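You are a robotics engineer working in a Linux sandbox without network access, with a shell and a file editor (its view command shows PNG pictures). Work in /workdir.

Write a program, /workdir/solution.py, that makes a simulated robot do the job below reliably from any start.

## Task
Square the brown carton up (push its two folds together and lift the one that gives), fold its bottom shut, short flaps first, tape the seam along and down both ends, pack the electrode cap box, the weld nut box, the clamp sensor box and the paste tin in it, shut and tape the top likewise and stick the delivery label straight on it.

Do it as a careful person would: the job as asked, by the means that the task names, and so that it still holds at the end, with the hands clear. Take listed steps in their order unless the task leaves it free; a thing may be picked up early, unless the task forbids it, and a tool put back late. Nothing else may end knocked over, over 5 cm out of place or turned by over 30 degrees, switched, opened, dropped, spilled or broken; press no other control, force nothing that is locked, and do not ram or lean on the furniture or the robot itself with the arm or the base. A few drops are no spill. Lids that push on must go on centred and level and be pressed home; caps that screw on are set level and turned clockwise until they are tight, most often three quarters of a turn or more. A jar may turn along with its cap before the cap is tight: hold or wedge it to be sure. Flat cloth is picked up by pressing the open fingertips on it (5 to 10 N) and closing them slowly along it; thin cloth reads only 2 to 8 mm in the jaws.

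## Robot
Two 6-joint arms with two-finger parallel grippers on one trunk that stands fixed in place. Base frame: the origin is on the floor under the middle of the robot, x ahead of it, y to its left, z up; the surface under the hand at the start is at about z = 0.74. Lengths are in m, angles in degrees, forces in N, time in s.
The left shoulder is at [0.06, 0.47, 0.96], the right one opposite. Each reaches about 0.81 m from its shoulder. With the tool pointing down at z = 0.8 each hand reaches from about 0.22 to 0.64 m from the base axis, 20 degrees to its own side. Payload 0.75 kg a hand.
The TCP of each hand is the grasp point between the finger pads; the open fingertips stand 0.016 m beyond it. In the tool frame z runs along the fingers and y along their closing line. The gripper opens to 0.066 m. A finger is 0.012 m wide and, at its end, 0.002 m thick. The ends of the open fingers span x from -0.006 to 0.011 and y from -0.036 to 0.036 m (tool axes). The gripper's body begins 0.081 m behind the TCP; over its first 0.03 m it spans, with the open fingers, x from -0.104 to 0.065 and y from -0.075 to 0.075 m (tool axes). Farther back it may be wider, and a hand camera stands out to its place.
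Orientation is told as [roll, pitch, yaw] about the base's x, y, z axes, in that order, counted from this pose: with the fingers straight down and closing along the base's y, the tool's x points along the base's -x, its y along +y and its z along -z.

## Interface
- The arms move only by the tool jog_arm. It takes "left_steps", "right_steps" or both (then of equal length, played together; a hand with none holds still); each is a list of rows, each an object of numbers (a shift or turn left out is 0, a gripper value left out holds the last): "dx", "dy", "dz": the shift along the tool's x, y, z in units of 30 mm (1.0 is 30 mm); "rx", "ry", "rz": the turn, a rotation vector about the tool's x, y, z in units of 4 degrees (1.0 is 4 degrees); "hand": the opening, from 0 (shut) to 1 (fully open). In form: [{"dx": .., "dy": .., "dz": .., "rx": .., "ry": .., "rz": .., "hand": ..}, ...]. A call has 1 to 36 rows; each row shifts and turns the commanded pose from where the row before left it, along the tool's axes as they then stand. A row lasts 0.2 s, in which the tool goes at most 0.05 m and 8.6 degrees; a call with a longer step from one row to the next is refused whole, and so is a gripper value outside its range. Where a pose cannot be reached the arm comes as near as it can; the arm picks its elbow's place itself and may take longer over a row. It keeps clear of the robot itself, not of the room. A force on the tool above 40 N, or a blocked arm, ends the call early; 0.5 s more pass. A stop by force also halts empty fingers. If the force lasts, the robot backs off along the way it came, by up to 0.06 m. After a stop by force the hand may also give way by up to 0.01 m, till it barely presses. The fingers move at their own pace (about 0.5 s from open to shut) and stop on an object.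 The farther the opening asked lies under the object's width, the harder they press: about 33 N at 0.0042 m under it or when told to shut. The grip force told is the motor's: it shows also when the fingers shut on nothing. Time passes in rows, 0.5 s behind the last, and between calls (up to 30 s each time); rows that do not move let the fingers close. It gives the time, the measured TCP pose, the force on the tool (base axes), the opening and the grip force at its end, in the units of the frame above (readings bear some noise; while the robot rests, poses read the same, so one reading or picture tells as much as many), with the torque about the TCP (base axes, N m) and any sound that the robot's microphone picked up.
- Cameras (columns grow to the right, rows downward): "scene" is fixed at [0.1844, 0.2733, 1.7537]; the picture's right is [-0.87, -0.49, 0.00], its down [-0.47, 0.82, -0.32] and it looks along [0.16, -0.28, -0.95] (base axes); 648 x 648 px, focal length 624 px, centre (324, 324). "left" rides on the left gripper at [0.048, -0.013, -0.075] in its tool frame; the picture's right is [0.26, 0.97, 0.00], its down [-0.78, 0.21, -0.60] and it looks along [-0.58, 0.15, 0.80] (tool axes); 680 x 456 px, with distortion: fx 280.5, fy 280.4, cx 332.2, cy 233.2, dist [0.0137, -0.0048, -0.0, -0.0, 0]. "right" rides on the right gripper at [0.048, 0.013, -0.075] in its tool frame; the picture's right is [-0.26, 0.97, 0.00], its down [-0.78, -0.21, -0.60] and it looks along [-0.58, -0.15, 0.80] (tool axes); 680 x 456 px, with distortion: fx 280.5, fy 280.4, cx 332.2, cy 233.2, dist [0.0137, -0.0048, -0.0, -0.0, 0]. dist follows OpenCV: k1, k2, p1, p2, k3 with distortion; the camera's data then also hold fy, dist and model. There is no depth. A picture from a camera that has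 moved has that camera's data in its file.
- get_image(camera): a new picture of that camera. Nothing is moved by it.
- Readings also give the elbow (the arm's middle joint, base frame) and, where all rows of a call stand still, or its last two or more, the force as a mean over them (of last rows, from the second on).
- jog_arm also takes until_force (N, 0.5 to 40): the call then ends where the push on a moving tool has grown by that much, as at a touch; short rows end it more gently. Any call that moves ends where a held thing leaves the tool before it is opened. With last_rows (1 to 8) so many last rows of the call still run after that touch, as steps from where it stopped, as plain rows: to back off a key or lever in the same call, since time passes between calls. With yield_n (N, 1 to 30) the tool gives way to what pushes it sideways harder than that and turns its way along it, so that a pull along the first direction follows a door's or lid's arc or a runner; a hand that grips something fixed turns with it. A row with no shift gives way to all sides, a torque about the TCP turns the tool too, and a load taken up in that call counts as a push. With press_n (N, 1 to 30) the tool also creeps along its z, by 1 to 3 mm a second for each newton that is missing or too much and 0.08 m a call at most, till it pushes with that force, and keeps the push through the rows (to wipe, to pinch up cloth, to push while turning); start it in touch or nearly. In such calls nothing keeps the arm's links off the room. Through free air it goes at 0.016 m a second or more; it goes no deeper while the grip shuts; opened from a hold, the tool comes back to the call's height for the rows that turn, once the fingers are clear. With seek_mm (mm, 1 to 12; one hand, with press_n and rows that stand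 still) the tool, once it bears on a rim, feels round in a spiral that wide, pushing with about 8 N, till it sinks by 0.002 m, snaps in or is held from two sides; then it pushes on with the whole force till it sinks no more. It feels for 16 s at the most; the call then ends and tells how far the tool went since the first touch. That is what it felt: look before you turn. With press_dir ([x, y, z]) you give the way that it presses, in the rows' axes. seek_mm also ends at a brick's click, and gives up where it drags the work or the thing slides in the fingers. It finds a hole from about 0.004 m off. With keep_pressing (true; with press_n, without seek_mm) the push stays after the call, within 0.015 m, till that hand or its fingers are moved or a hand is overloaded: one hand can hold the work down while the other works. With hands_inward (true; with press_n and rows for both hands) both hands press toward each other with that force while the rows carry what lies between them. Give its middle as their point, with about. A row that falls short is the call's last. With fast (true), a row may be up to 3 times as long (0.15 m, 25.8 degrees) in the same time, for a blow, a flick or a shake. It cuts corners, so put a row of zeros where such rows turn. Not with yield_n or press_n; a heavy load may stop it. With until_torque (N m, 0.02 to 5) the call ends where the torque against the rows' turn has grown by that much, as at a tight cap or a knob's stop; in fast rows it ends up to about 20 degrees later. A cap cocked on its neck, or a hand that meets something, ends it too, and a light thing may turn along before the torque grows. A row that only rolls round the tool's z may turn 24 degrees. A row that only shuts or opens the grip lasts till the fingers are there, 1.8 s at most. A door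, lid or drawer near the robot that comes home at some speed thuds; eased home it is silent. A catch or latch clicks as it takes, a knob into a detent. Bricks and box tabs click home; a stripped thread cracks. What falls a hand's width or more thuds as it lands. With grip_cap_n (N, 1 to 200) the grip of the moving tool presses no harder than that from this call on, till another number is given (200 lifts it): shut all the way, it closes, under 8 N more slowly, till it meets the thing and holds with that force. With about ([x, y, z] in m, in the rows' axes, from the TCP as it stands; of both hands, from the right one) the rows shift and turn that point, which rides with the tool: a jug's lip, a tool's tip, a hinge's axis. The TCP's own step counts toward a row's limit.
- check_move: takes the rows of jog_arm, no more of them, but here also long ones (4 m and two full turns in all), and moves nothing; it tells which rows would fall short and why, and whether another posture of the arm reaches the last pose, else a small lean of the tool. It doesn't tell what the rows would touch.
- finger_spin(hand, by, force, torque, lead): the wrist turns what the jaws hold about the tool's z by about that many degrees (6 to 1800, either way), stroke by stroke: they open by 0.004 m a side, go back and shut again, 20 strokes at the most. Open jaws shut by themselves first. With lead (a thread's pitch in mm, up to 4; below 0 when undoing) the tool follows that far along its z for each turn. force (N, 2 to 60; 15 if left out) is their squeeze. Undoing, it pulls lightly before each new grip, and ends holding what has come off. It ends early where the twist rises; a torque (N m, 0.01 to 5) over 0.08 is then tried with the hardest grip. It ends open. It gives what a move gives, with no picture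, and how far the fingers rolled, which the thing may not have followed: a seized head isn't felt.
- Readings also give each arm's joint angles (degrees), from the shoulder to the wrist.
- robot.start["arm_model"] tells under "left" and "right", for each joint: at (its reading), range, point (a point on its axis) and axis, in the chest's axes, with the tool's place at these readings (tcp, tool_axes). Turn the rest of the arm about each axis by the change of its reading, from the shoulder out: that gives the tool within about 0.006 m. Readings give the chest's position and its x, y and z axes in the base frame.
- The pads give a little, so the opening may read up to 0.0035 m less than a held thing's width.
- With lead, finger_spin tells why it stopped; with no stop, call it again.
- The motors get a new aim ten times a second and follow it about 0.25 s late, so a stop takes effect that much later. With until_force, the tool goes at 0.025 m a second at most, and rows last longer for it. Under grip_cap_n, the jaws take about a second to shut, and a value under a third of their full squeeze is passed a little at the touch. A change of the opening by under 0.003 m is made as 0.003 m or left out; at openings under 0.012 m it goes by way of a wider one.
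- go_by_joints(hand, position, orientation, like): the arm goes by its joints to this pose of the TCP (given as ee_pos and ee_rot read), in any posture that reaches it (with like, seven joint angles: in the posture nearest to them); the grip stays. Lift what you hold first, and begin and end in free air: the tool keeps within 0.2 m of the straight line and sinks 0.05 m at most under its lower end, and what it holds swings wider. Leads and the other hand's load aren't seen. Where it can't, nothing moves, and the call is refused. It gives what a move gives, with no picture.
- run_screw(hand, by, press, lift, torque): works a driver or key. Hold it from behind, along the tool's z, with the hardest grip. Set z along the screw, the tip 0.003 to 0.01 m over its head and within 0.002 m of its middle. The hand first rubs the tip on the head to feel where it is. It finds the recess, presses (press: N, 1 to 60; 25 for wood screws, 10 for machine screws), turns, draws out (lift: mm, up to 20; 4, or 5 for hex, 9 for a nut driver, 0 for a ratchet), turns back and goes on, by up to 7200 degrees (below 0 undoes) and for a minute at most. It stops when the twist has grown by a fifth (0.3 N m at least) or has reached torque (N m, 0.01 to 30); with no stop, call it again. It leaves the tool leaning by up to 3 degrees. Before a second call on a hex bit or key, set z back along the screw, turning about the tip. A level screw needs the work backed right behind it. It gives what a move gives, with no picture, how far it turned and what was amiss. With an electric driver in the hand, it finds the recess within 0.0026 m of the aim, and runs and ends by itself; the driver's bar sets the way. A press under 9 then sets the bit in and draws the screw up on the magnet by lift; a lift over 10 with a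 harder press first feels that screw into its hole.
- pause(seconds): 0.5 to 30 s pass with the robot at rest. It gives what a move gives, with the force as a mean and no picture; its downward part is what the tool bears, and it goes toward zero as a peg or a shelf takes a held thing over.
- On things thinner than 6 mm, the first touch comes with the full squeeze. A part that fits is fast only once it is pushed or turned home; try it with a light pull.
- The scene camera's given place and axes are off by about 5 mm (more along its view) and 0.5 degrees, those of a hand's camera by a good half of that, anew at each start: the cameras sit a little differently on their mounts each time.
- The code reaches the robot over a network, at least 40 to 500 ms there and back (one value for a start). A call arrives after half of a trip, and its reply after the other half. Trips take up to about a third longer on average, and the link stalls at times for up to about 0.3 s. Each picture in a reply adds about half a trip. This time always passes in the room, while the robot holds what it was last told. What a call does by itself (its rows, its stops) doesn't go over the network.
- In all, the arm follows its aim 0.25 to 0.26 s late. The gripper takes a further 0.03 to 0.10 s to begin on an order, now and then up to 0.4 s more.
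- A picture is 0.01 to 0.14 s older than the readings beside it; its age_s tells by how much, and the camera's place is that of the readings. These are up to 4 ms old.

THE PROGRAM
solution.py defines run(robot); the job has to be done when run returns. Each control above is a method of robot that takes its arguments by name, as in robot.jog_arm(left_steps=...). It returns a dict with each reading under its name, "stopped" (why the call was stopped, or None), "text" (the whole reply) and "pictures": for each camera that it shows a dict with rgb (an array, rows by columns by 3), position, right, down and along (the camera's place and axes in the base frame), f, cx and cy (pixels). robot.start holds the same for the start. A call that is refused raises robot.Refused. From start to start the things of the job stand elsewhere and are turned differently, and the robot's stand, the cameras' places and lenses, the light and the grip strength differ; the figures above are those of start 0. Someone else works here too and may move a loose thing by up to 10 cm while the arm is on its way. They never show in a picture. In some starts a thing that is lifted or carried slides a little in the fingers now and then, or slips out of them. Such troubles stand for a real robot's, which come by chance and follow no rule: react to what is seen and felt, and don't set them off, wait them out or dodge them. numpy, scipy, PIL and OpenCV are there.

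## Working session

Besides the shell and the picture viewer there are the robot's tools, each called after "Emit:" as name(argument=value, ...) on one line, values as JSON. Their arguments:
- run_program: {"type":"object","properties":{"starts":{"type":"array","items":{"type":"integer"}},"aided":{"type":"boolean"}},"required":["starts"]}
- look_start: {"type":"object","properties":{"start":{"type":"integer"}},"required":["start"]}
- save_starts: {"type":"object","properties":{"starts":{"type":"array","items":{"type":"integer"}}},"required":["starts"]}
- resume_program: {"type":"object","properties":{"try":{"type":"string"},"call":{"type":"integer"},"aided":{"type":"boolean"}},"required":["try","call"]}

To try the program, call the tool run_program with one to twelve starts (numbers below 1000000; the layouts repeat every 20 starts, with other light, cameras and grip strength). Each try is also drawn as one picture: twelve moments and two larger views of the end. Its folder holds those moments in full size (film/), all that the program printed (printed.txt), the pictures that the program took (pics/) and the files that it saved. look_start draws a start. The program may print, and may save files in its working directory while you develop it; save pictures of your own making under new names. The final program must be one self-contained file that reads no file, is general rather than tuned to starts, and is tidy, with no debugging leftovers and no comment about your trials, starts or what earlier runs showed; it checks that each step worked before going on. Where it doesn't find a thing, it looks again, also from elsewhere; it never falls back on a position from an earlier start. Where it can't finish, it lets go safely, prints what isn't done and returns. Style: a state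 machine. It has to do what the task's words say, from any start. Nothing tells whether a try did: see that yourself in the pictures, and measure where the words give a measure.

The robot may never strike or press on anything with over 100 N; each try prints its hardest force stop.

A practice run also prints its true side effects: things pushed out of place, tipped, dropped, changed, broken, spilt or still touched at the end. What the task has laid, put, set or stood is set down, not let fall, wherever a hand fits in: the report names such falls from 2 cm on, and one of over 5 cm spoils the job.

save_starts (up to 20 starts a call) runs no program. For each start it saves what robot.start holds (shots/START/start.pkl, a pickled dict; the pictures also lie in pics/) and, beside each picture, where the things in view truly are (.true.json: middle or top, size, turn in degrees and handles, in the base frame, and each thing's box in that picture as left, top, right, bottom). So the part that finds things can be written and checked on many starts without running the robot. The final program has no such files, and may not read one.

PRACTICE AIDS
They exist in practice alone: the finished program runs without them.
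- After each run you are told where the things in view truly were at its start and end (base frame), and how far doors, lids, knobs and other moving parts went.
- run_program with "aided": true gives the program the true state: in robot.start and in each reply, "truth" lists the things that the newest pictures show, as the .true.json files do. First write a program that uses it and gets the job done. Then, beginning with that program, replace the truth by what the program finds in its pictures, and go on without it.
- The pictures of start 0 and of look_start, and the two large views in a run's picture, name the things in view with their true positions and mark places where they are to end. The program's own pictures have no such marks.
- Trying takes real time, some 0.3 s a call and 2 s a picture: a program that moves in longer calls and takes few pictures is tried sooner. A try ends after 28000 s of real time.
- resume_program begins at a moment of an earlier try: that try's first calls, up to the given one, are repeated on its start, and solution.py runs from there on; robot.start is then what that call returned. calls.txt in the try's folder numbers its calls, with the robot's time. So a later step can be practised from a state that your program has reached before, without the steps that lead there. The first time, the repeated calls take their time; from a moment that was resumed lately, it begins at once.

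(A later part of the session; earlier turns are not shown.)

```bash
cd /workdir; ls; wc -l src/*.py; ls dev; cat src/10_math.py src/15_solids.py src/16_things.py
```

```text
__pycache__
dev
old
pics
runs
shots
solution.py
src
start0
v
  130 src/10_math.py
  141 src/15_solids.py
   67 src/16_things.py
  355 src/20_arms.py
  146 src/30_views.py
  197 src/40_fit.py
  154 src/50_ways.py
  136 src/60_bench.py
  120 src/65_hands.py
  361 src/70_job.py
 1807 total
cal1.py
cal2.py
col.py
core.py
crop.py
design.py
det1.py
det2.py
det3.py
det4.py
det5.py
det6.py
det7.py
dry.py
e1.py
e10.py
e11.py
e12.py
e13.py
e14.py
e15.py
e16.py
e17.py
e18.py
e19.py
e2.py
e20.py
e21.py
e22.py
e23.py
e24.py
e25.py
e26.py
e27.py
e28.py
e29.py
e2b.py
e3.py
e4.py
e5.py
e6.py
e7.py
e8.py
e9.py
fit.py
fit2.py
fit3.py
fric.py
hooks.py
lay.py
lay0.pkl
lay1.pkl
lay10.pkl
lay11.pkl
lay12.pkl
lay13.pkl
lay14.pkl
lay15.pkl
lay16.pkl
lay17.pkl
lay18.pkl
lay19.pkl
lay2.pkl
lay2.py
lay3.pkl
lay4.pkl
lay5.pkl
lay6.pkl
lay7.pkl
lay8.pkl
lay9.pkl
laydraw.py
lib.py
mk.sh
mk2.sh
mont.py
off.py
ov.py
sfm.py
spot.py
spot2.py
spot3.py
spot4.py
stiff.py
two.sh
vis.py
import copy
from collections import Counter
from itertools import islice

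import cv2
import numpy as np
from scipy import sparse
from scipy.sparse.csgraph import connected_components
from scipy.sparse.linalg import spsolve

X, Y, Z = np.eye(3)
TABLE = 0.74
SIDES = {"left": -1.0, "right": 1.0}


class Failed(Exception):
    """A step did not work."""


class Stopped(Failed):
    """The robot ended a move early."""


# ---------------------------------------------------------------- geometry

def vec(*values):
    return np.array(values, float)


def norm(v):
    return float(np.linalg.norm(v))


def unit(v):
    return np.asarray(v, float) / norm(v)


def cosd(angle):
    return np.cos(np.radians(angle))


def sind(angle):
    return np.sin(np.radians(angle))


def wrap(angle, period=360.0):
    return (angle + period / 2) % period - period / 2


def heading(v):
    return float(np.degrees(np.arctan2(v[1], v[0])))


def turn(rotvec):
    """Rotation matrix of a rotation vector in degrees."""
    return cv2.Rodrigues(np.radians(np.asarray(rotvec, float)))[0]


def rotvec(rotation):
    return np.degrees(cv2.Rodrigues(np.ascontiguousarray(rotation))[0].ravel())


def axes_zx(z, x):
    z = unit(z)
    x = unit(x - z * (x @ z))
    return np.column_stack([x, np.cross(z, x), z])


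def axes_zy(z, y):
    z = unit(z)
    y = unit(y - z * (y @ z))
    return np.column_stack([np.cross(y, z), y, z])


class Pose:
    """A place p and axes R. pose @ pose chains two, pose(point) maps points."""

    def __init__(self, p=(0, 0, 0), R=np.eye(3)):
        self.p = np.array(p, float)
        self.R = np.array(R, float)

    def __matmul__(self, other):
        return Pose(self.p + self.R @ other.p, self.R @ other.R)

    def __call__(self, *points):
        points = np.asarray(points[0] if len(points) == 1 else points, float)
        return points @ self.R.T + self.p

    def __add__(self, shift):
        return Pose(self.p + shift, self.R)

    def inverse(self):
        return Pose(-self.R.T @ self.p, self.R.T)

    def toward(self, other, part):
        return Pose(self.p + part * (other.p - self.p), self.R @ turn(part * rotvec(self.R.T @ other.R)))

    def gap(self, other):
        """Distance and angle to another pose."""
        return norm(other.p - self.p), norm(rotvec(self.R.T @ other.R))


def level(p, yaw):
    return Pose(p, turn(yaw * Z))


def place_of(pose):
    """(x, y, yaw) of a level pose; None of None."""
    return pose and vec(*pose.p[:2], heading(pose.R[:, 0]))


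DOWN = np.diag([-1.0, 1.0, -1.0])
FINGERTIP = vec(0, 0, 0.016)
FULL_OPENING = 0.066


def tool_at(point, R, held=FINGERTIP):
    """The tool pose with axes R that puts the tool's point `held` at `point`."""
    return Pose(np.asarray(point, float) - R @ held, R)


def from_euler(angles):
    roll, pitch, yaw = angles
    return turn(yaw * Z) @ turn(pitch * Y) @ turn(roll * X) @ DOWN


def to_euler(R):
    M = R @ DOWN
    return np.degrees([np.arctan2(M[2, 1], M[2, 2]), -np.arcsin(np.clip(M[2, 0], -1, 1)),
                       np.arctan2(M[1, 0], M[0, 0])])


# ---------------------------------------------------------------- solids

class Solid:
    """A block with its middle and axes at `pose`."""

    def __init__(self, pose, size):
        self.pose = pose
        self.size = np.array(size, float)

    def moved(self, pose):
        return Solid(pose @ self.pose, self.size)

    def corners(self):
        return self.pose(np.array([(x, y, z) for x in (-0.5, 0.5) for y in (-0.5, 0.5) for z in (-0.5, 0.5)]) * self.size)

    def skin(self, spacing):
        """Points spread over its faces."""
        ticks = [np.linspace(-0.5, 0.5, int(np.ceil(length / spacing)) + 1) for length in self.size]
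        grid = np.stack(np.meshgrid(*ticks), -1).reshape(-1, 3)
        return self.pose(grid[np.abs(grid).max(1) > 0.499] * self.size)


def span(xs, ys, zs):
    low, high = np.sort([xs, ys, zs]).T
    return Solid(Pose((low + high) / 2), high - low)


def drum(middle, radius, height):
    """Points round both ends of an upright cylinder."""
    return np.array([(radius * cosd(a), radius * sind(a), z * height) for a in range(0, 360, 15) for z in (-0.5, 0.5)]) + middle


class Crowd:
    """Solids gathered for quick tests of distance."""

    def __init__(self, solids):
        self.middles = np.array([s.pose.p for s in solids]).reshape(-1, 3)
        self.axes = np.array([s.pose.R for s in solids]).reshape(-1, 3, 3)
        self.halves = np.array([s.size / 2 for s in solids]).reshape(-1, 1, 3)

    def distance(self, points, horizon=0.06):
        """The least distance from the points to a solid: below zero inside one, and `horizon` at the most."""
        middle = points.mean(0)
        radius = np.linalg.norm(points - middle, axis=1).max()
        near = self.distances(middle[None], slice(None))[:, 0] < radius + horizon
        return min(horizon, float(self.distances(points, near).min())) if near.any() else horizon

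    def distances(self, points, chosen):
        over = np.abs((points - self.middles[chosen, None]) @ self.axes[chosen]) - self.halves[chosen]
        return np.linalg.norm(np.maximum(over, 0), axis=2) + np.minimum(over.max(2), 0)


WRIST_PARTS = [span((-0.026, 0.026), (-0.075, 0.075), (-0.112, -0.081)),
               span((0.026, 0.066), (-0.03, 0.03), (-0.112, -0.078)),
               span((-0.107, -0.026), (-0.022, 0.022), (-0.13, -0.081)),
               span((-0.045, 0.035), (-0.036, 0.036), (-0.22, -0.112))]
WRIST_SKIN = np.vstack([part.skin(0.02) for part in WRIST_PARTS])
FINGER_SKIN = np.array([(x * (1 + 22 * back), y * (0.003 + 0.38 * back), 0.016 - back)
                        for back in np.linspace(0, 0.09, 8) for x in (-0.006, 0.009) for y in (0, 1)])
FOREARM_PART = span((-0.032, 0.032), (-0.036, 0.036), (-0.33, 0))
FOREARM_SKIN = FOREARM_PART.skin(0.04)
FURNITURE = [span((-0.5, 1.2), (-1.2, 1.2), (0.5, TABLE)), span((-0.5, 0.165), (-0.7, 0.7), (0.5, 0.835))]


def hand_skin(width):
    finger = FINGER_SKIN + Y * width / 2
    return np.vstack([WRIST_SKIN, finger, finger * (1, -1, 1)])


def hand_solids(width):
    return WRIST_PARTS + [span((-0.012, 0.016), (-width / 2 - 0.014, width / 2 + 0.014), (-0.025, 0.016)),
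                          span((-0.018, 0.026), (-width / 2 - 0.034, width / 2 + 0.034), (-0.081, -0.025))]


# ---------------------------------------------------------------- the carton's shape

LENGTH, WIDTH, HEIGHT, CARD = 0.24, 0.17, 0.101, 0.004
FLAT = 2.5
WALLS = ("front", "right", "back", "left")
HINGE = {"front": 0.0505, "back": 0.0505, "left": 0.047, "right": 0.047}
FLAP = {"front": 0.087, "back": 0.087, "left": 0.086, "right": 0.086}
HALF_LENGTH, HALF_WIDTH, HALF_HEIGHT = LENGTH / 2 + CARD, WIDTH / 2 + CARD, HEIGHT / 2 + CARD / 2


class Carton:
    """The carton on the table. In its own axes x runs across it, y along it and z through its two ends.

    `place` is (x, y, yaw) of its middle. Lying, its +z end faces the robot. `spread` is the angle between
    the front and the left wall: 0 when flat, 90 when square. `flaps` holds the angles of the flaps at the
    +z end, 0 when open and 90 when shut; `sealed` tells whether the other end is shut.
    """

    def __init__(self, place, lying=False, spread=90.0, sealed=False, flaps=(0, 0, 0, 0)):
        self.place, self.lying, self.spread, self.sealed = np.array(place, float), lying, spread, sealed
        self.flaps = np.array(flaps, float)
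        rise = CARD + WIDTH / 2 * sind(spread) if lying else HALF_HEIGHT if sealed else HINGE["front"] + FLAP["front"]
        self.middle = level((*place[:2], TABLE + rise), place[2])
        self.pose = self.middle @ Pose(R=turn(-90 * lying * Y))

    def changed(self, **changes):
        return Carton(**{name: changes.get(name, getattr(self, name)) for name in ("place", "lying", "spread", "sealed", "flaps")})

    def fold(self, name):
        """A fold between two walls, named by the wall that follows it."""
        across = WIDTH / 2 * vec(sind(self.spread), -cosd(self.spread), 0)
        x, y = {"front": (-1, 1), "right": (-1, -1), "back": (1, -1), "left": (1, 1)}[name]
        return x * across + y * LENGTH / 2 * Y

    def wall(self, name):
        """The middle of a wall; x points out of the carton."""
        start, end = self.fold(name), self.fold(WALLS[(WALLS.index(name) + 1) % 4])
        R = axes_zy(Z, end - start)
        return self.pose @ Pose((start + end) / 2 + R[:, 0] * CARD / 2, R)

    def underside(self):
        """The level pose of the wall on which it lies."""
        return Pose((*self.wall("front").p[:2], TABLE), self.middle.R)

    def opened(self, underside, spread):
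        """The carton as it would lie on that underside."""
        return self.changed(place=(*underside(0, -WIDTH / 2 * cosd(spread), 0)[:2], place_of(underside)[2]), spread=spread)

    def flap(self, end, name, angle=None):
        """The middle of a flap's crease; x points out of its outer face and z toward its free edge."""
        if angle is None:
            angle = self.flaps[WALLS.index(name)] if end > 0 else 90 * self.sealed
        return self.wall(name) @ Pose(R=np.diag([1.0, end, end])) @ Pose(HINGE[name] * Z, turn(-angle * Y))

    def solids(self):
        panels = []
        for name in WALLS:
            long = name in ("front", "back")
            panels.append(Solid(self.wall(name), (CARD, LENGTH if long else WIDTH, HEIGHT)))
            panels += [Solid(self.flap(end, name) @ Pose(FLAP[name] / 2 * Z), (CARD, LENGTH if long else WIDTH - 0.006, FLAP[name]))
                       for end in (1, -1)]
        return panels

    def pieces(self):
        return [panel.corners() for panel in self.solids()]


# ---------------------------------------------------------------- the other things' shapes

class Item:
    """A thing to pack. `pose` is that of its middle, with x along its length; None once it is packed."""

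    def __init__(self, name, colour, size, slot):
        self.name, self.colour, self.size, self.slot = name, colour, vec(*size), vec(*slot)
        self.round = size[0] == size[1]
        self.pose = None

    def resting(self, place):
        return level((*place[:2], TABLE + self.size[2] / 2), place[2])

    def solid(self, pose=None):
        return Solid(pose or self.pose, self.size)

    def grips(self, tilts):
        """Poses of the tool, in the item's axes, that take it across its width."""
        point = (max(self.size[2] - 0.01, 0.024) - self.size[2] / 2) * Z
        return [Pose(point, turn(spin * Z) @ turn(pitch * Y) @ turn(roll * X) @ DOWN)
                for pitch, roll in tilts for spin in range(0, 360, 30 if self.round else 180)]

    def label(self, place):
        """The white label on its top."""
        top = self.resting(place) + Z * self.size[2] / 2
        return [drum(top.p, 0.0265, 0)[::2] if self.round else Solid(top, self.size * (0.9, 0.735, 0)).corners()]


def packing_list():
    """The items, each with its corner of the carton as signs of x and y."""
    return [Item("electrode cap box", "orange", (0.088, 0.04, 0.028), (1, -1)),
            Item("weld nut box", "green", (0.07, 0.048, 0.038), (1, 1)),
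            Item("clamp sensor box", "blue", (0.095, 0.045, 0.034), (-1, 1)),
            Item("paste tin", "yellow", (0.056, 0.056, 0.037), (-1, -1))]


# The tape gun's axes: x from the middle of its handle to its head, z up as it lies on its side.
GUN_PARTS = [span((-0.06, 0.08), (-0.014, 0.014), (-0.018, 0.018)), span((0.17, 0.246), (-0.045, 0.0), (-0.028, 0.028)),
             *(Solid(level((0.127, 0.026, 0), angle), (0.1, 0.041, 0.052)) for angle in (0, 45, 90, 135))]
GUN_MASS, GUN_CENTRE = 0.4, vec(0.113, 0.01, 0)
ROLLER, ROLLER_RADIUS = vec(0.233, -0.0314, 0), 0.012
GUN_GRIP = Pose((0.043, 0, -0.011), turn(180 * Z) @ DOWN)


def gun_resting(place):
    return level((*place[:2], TABLE + 0.029), place[2])


def gun_pieces(pose, whole_roll=False):
    """Its red handle, and its roll of tape or only the red hub of that."""
    roll = drum((0.127, 0.0265, 0), 0.0533, 0.048) if whole_roll else drum((0.127, 0.0265, 0.027), 0.0363, 0)[::2]
    return [pose(span((-0.059, 0.065), (-0.0098, 0.0098), (-0.015, 0.015)).corners()), pose(roll)]


# The label's axes: x along it, from the end that hangs over the feeder's edge.
LABEL_SIZE, FEEDER_HEIGHT = vec(0.114, 0.076, 0), 0.075
FEEDER = span((-0.035, 0.087), (-0.061, 0.061), (-FEEDER_HEIGHT, 0))


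def label_resting(place):
    return level((*place[:2], TABLE + FEEDER_HEIGHT), place[2])


LEAFLET_WIDTH, LEAFLET_HEIGHT, LEAFLET_LEAN = 0.42, 0.306, 30.0
BACK_WALL = span((0.76, 0.9), (-1, 1), (TABLE, 1.6))
```

```bash
cd /workdir; cat src/20_arms.py
```

```text
# ---------------------------------------------------------------- arms

UPPER_ARM, FOREARM, HAND = vec(0.06, 0, 0.3), 0.3, 0.2
JOINT_RANGE = np.array([[-165, 165], [-98, 67], [17, 173], [-168, 168], [-98, 112], [-168, 168]], float)
FRICTION = vec(0.11, 0.12, 0.36, 0.22, 0.22, 0.16)
FRICTION_PER_NM = vec(0, 0.08, 0, 0, 0, 0)
SAG_PER_NM = vec(0, 0.18, 0.06, 0.7, 0.3, 0.8)
GIVE_PER_NM = vec(0.85, 0.22, 0.25, 1.0, 0.8, 1.0)


def shoulder(side):
    return vec(0.06, -0.47 * SIDES[side], 0.96)


def chain(side, q):
    """Tool pose, and a point on each joint's axis with that axis."""
    s = SIDES[side]
    base = turn(s * q[0] * Z)
    upper = base @ turn(q[1] * Y)
    fore = base @ turn((q[1] + q[2]) * Y)
    elbow = shoulder(side) + upper @ UPPER_ARM
    wrist = elbow + FOREARM * fore[:, 2]
    rolled = fore @ turn(s * q[3] * Z)
    R = rolled @ turn(q[4] * Y) @ turn(s * q[5] * Z)
    points = np.array([shoulder(side), shoulder(side), elbow, wrist, wrist, wrist])
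    axes = np.array([s * Z, base[:, 1], base[:, 1], s * fore[:, 2], rolled[:, 1], s * R[:, 2]])
    return Pose(wrist + HAND * R[:, 2], R), points, axes


def forward(side, q):
    return chain(side, q)[0]


def postures(side, pose):
    """The joint angles that give a tool pose, whatever their ranges: with the wrist bent down, and bent up."""
    s = SIDES[side]
    w = pose.p - HAND * pose.R[:, 2] - shoulder(side)
    a, b = norm(UPPER_ARM), FOREARM
    cosine = (w @ w - a * a - b * b) / (2 * a * b)
    if abs(cosine) > 1:
        return []
    bend, crank = np.degrees(np.arccos(cosine)), heading(UPPER_ARM[[2, 0]])
    lean = heading((w[2], np.hypot(w[0], w[1]))) - heading((a + b * cosine, b * sind(bend))) - crank
    M = (turn(heading(w) * Z) @ turn((lean + bend + crank) * Y)).T @ pose.R
    pitch = np.degrees(np.arccos(np.clip(M[2, 2], -1, 1)))
    roll, spin = heading(M[:2, 2]), heading((-M[2, 0], M[2, 1]))
    return [vec(s * heading(w), lean, bend + crank, s * wrap(roll + flip), sign * pitch, s * wrap(spin + flip))
            for flip, sign in ((0, 1), (180, -1))]


def inverse(side, pose, near=None):
    """Joint angles for a tool pose (nearest to `near`, else with the wrist bent down), or None."""
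    q = min(postures(side, pose), key=lambda q: -q[4] if near is None else np.abs(q - near).sum(), default=None)
    return q if q is not None and np.all(q >= JOINT_RANGE[:, 0]) and np.all(q <= JOINT_RANGE[:, 1]) else None


class Load:
    """A thing in a hand: the tool's pose in its axes, its width there, and its solids, centre of mass and working point."""

    def __init__(self, thing, grip, width, solids, mass=0.0, centre=(0, 0, 0), point=None):
        self.thing, self.grip, self.width, self.mass = thing, grip, width, mass
        held = grip.inverse()
        self.solids, self.centre = [solid.moved(held) for solid in solids], held(centre)
        self.point = FINGERTIP if point is None else held(point)
        self.skin = np.vstack([np.zeros((0, 3))] + [solid.skin(0.02) for solid in self.solids])


NOTHING = Load(None, Pose(), 0, [])


def weight_torques(side, q, load):
    """The torque of the arm's and its load's weight about each joint."""
    tool, points, axes = chain(side, q)
    masses = [(2, 0.8, (points[1] + points[2]) / 2), (3, 0.9, (points[2] + points[3]) / 2),
              (6, 0.75, tool(-0.015, 0, -0.105)), (6, load.mass, tool(load.centre))]
    torques = np.zeros(6)
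    for joints, mass, centre in masses:
        arm = centre - points[:joints]
        torques[:joints] += 9.81 * mass * (axes[:joints, 1] * arm[:, 0] - axes[:joints, 0] * arm[:, 1])
    return torques


def push_torques(side, q, force, point):
    """The joint torques with which the tool's `point` pushes with `force`."""
    tool, points, axes = chain(side, q)
    return np.cross(axes, tool(point) - points) @ force


def comfort(q):
    """At least 1 where the joints are well inside their ranges and the arm is not stretched out."""
    return min((q - JOINT_RANGE[:, 0]).min(), (JOINT_RANGE[:, 1] - q).min(), q[2] - 42, abs(q[4]) - 2) / 12


class Key:
    """A moment on a hand's way: the tool's pose, its opening (None holds it) and the force that it pushes with.

    `pace` is how far the tool may go in one row on its way there.
    """

    def __init__(self, pose, opening=None, push=(0, 0, 0), pace=0.015):
        self.pose, self.opening, self.push, self.pace = pose, opening, np.array(push, float), pace

    def rows_to(self, key, point):
        distance, angle = (self.pose @ Pose(point)).gap(key.pose @ Pose(point))
        shutting = 0 if None in (self.opening, key.opening) else abs(key.opening - self.opening)
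        return int(np.ceil(max(distance / key.pace, angle / 5, norm(key.push - self.push) / 4, shutting / 0.008, 1) - 1e-6))

    def toward(self, key, part, point):
        pose = (self.pose @ Pose(point)).toward(key.pose @ Pose(point), part) @ Pose(-point)
        opening = key.opening if None in (self.opening, key.opening) else self.opening + part * (key.opening - self.opening)
        return Key(pose, opening, self.push + part * (key.push - self.push))


def filled_in(keys):
    """The keys, with more of them between those that lie far apart."""
    full = keys[:1]
    for a, b in zip(keys, keys[1:]):
        distance, angle = a.pose.gap(b.pose)
        count = int(max(distance / 0.035, angle / 16)) + 1
        full += [a.toward(b, i / count, FINGERTIP) for i in range(1, count + 1)]
    return full


class Arm:
    """One arm. Its poses are true ones: the joints' zero errors, sag and friction are allowed for."""

    def __init__(self, side):
        self.side = side
        self.zero, self.shift = np.zeros(6), np.zeros(3)
        self.load = NOTHING

    def recalibrate(self, zero, shift):
        self.q = self.q + zero - self.zero
        self.zero, self.shift = zero, shift

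    def read(self, reply):
        self.angles = np.delete(np.array(reply[self.side + "_joint angles"], float), 2)
        self.reading = Pose(reply[self.side + "_ee_pos"], from_euler(reply[self.side + "_ee_rot"]))
        self.width = float(reply[self.side + "_width"])

    def at(self, q):
        return forward(self.side, q) + self.shift

    def reach(self, pose, near=None):
        return inverse(self.side, pose + -self.shift, near)

    @property
    def pose(self):
        return self.at(self.angles + self.zero)

    @property
    def goal(self):
        return self.at(self.q)

    def take_measured(self):
        """The robot has set its command to where the arm is."""
        self.sent, self.opening = self.reading, None
        self.lead, self.push = np.zeros(6), np.zeros(3)
        self.q = self.angles + self.zero

    def command_for(self, q):
        """Step the goal to q; gives the joint angles to ask for so that the arm gets there."""
        self.lead = np.clip(self.lead + (q - self.q) / 0.2, -1, 1)
        self.q = q
        torques = weight_torques(self.side, q, self.load)
        friction = FRICTION + FRICTION_PER_NM * np.abs(torques)
        give = GIVE_PER_NM * push_torques(self.side, q, self.push, self.load.point)
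        return q - self.zero - SAG_PER_NM * torques + self.lead * friction + give

    def frames(self, q):
        tool, points, axes = chain(self.side, q)
        return tool + self.shift, Pose(points[3] + self.shift, axes_zy(points[3] - points[2], axes[4]))

    def solids(self, q=None, width=None):
        tool, forearm = self.frames(self.q if q is None else q)
        parts = hand_solids(self.width if width is None else width) + self.load.solids
        return [part.moved(tool) for part in parts] + [FOREARM_PART.moved(forearm)]

    def clearance(self, q, crowd, width):
        """How far the arm is from the crowd; without a width, the fingers and what they hold do not count."""
        tool, forearm = self.frames(q)
        hand = WRIST_SKIN if width is None else np.vstack([hand_skin(width), self.load.skin])
        return min(crowd.distance(tool(hand)), crowd.distance(forearm(FOREARM_SKIN)))

    def line(self, start, keys):
        """Joint angles for a row of keys, or None where the arm cannot follow them."""
        path = [start]
        for key in keys:
            path.append(self.reach(key.pose, path[-1]))
            if path[-1] is None or np.abs(path[-1] - path[-2]).max() > 100:
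                return None
        return path[1:]

    def rehearse(self, keys, clear, touched, bar=-np.inf):
        """How well the arm would get through the keys (1 at best, below 0 if not at all), and its joint path.

        It is to keep off the crowd `clear`; only its fingers may touch the crowd `touched`.
        Ways that do no better than `bar` are not followed up.
        """
        best = (-np.inf, None)
        if not all(postures(self.side, key.pose + -self.shift) for key in keys):
            return best
        keys = filled_in(keys)
        for first in postures(self.side, keys[0].pose + -self.shift):
            path = self.line(first, keys)
            if path:
                merit, width = min(1, *map(comfort, path)) - 0.1 * (first[4] < 0), self.width
                for q, key in zip(path, keys):
                    width = width if key.opening is None else key.opening
                    if merit > max(bar, best[0]):
                        merit = min(merit, self.clearance(q, clear, width) / 0.02, self.clearance(q, touched, None) / 0.015)
                best = max(best, (merit, path), key=lambda found: found[0])
        return best


def other(side):
    return "left" if side == "right" else "right"


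def joint_steps(side, start, end, step, swing):
    """Even steps of the joints, in each of which the tool goes and turns no more than so much."""
    samples = [forward(side, q) for q in np.linspace(start, end, 7)]
    count = max(6 * max(d / step, a / swing) for d, a in (a.gap(b) for a, b in zip(samples, samples[1:])))
    count = max(count, np.abs(end - start).max() / (1.6 * swing), 1)
    return list(np.linspace(start, end, int(np.ceil(count)) + 1)[1:])


def find_route(arm, end, crowd, width, margin):
    """Joint angles, from where the arm is to `end`, between which it moves clear of the crowd."""
    side, start = arm.side, arm.q
    ends = [(forward(side, q)(FINGERTIP), arm.clearance(q, crowd, width)) for q in (start, end)]

    def free(a, b):
        steps = joint_steps(side, a, b, 0.015, 5.0)
        for q in steps[::-4] + steps:
            tip = forward(side, q)(FINGERTIP)
            needed = min(margin, *(gap - 0.003 + 0.1 * norm(tip - at) for at, gap in ends))
            if arm.clearance(q, crowd, width) < needed:
                return False
        return True

    if free(start, end):
        return [start, end]
    chance = np.random.default_rng(0)

    def aside(q):
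        for _ in range(20):
            pose = forward(side, q)
            shift = chance.uniform(0, 0.12) * Z - chance.uniform(0, 0.08) * pose.R[:, 2] + chance.normal(0, 0.03, 3)
            found = inverse(side, pose + shift, q)
            if found is not None:
                return found
        return q - chance.uniform(3, 15) * np.eye(6)[1]

    def cost(route):
        return sum(norm((b - a) * (1, 1, 1, 0.4, 0.4, 0.25)) for a, b in zip(route, route[1:]))

    for stops in (1, 2, 3):
        routes = [[start] + [aside(start + (end - start) * part) for part in parts] + [end]
                  for parts in np.sort(np.clip(chance.uniform(-0.4, 1.4, (40 * stops, stops)), 0, 1))]
        for route in sorted(routes, key=cost):
            if all(free(a, b) for a, b in zip(route, route[1:])):
                return route
    raise Failed(f"the {side} arm finds no free way")


class Arms:
    """Both arms, moved together through jog_arm."""

    def __init__(self, robot):
        self.robot = robot
        self.left, self.right = Arm("left"), Arm("right")
        self.note(robot.start)
        self.left.take_measured()
        self.right.take_measured()

    def __getitem__(self, side):
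        return getattr(self, side)

    def note(self, reply):
        self.left.read(reply)
        self.right.read(reply)

    def anchor(self, side):
        """Give a free arm its goal as an absolute pose, so that later steps count from a known place."""
        arm = self[side]
        q = arm.command_for(arm.q)
        arm.sent = forward(side, q)
        self.note(self.robot.go_by_joints(hand=side, position=arm.sent.p.tolist(),
                                          orientation=to_euler(arm.sent.R).tolist(),
                                          like=np.insert(q, 2, 0).tolist()))

    def jog(self, **arguments):
        reply = self.robot.jog_arm(**arguments)
        self.note(reply)
        if reply["stopped"]:
            self.left.take_measured()
            self.right.take_measured()
            raise Stopped(reply["stopped"])

    def play(self, paths):
        """Run equally long paths of joint angles, each with an opening and a push."""
        rows = {side: [] for side in paths}
        for moments in zip(*paths.values()):
            targets, count = {}, 1
            for side, (q, _, push) in zip(paths, moments):
                arm = self[side]
                arm.push, swing = push, np.abs(q - arm.q).max()
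                targets[side] = forward(side, arm.command_for(q))
                distance, angle = arm.sent.gap(targets[side])
                count = max(count, distance / 0.048, angle / 8.3, swing / 12.5)
            for left in range(int(np.ceil(count)), 0, -1):
                for side, (_, opening, _) in zip(paths, moments):
                    arm = self[side]
                    before, arm.sent = arm.sent, arm.sent.toward(targets[side], 1 / left)
                    step = before.inverse() @ arm.sent
                    row = dict(zip(("dx", "dy", "dz", "rx", "ry", "rz"), np.r_[step.p / 0.03, rotvec(step.R) / 4].tolist()))
                    if opening is not None:
                        arm.opening, row["hand"] = opening, float(np.clip(opening / FULL_OPENING, 0, 1))
                    rows[side].append(row)
        for first in range(0, len(rows[next(iter(paths))]), 36):
            self.jog(**{side + "_steps": rows[side][first:first + 36] for side in paths})

    def follow(self, **tracks):
        """Move one hand or both, in step, straight from key to key."""
        between = {side: [] for side in tracks}
        at = {side: Key(self[side].goal, self[side].opening, self[side].push) for side in tracks}
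        for keys in zip(*tracks.values()):
            count = max(at[side].rows_to(key, self[side].load.point) for side, key in zip(tracks, keys))
            for side, key in zip(tracks, keys):
                between[side] += [at[side].toward(key, i / count, self[side].load.point) for i in range(1, count + 1)]
                at[side] = key
        paths = {side: self[side].line(self[side].q, keys) for side, keys in between.items()}
        if None in paths.values():
            raise Failed("an arm cannot follow its path")
        self.play({side: [(q, key.opening, key.push) for q, key in zip(paths[side], between[side])] for side in tracks})

    def travel(self, side, end, things, opening=None, margin=0.025):
        """A free move to joint angles, round the things and the other arm."""
        arm = self[side]
        crowd = Crowd(things + FURNITURE + self[other(side)].solids())
        if arm.clearance(end, crowd, arm.width if opening is None else opening) < 0:
            raise Failed(f"there is no room where the {side} hand is to go")
        narrow = arm.width if opening is None else min(arm.width, opening)
        stops = find_route(arm, end, crowd, narrow, margin)
        path = [arm.q] * int((arm.width - narrow) / 0.025)
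        path += [q for a, b in zip(stops, stops[1:]) for q in joint_steps(side, a, b, 0.04, 7.5)]
        narrowing = opening if narrow == opening else None
        self.play({side: [(q, narrowing, np.zeros(3)) for q in path] + [(end, opening, np.zeros(3))] * 2 * (narrowing != opening)})

    def grip(self, side, opening, **options):
        self[side].opening = opening
        self.jog(**{side + "_steps": [{"hand": float(np.clip(opening / FULL_OPENING, 0, 1))}]}, **options)
```

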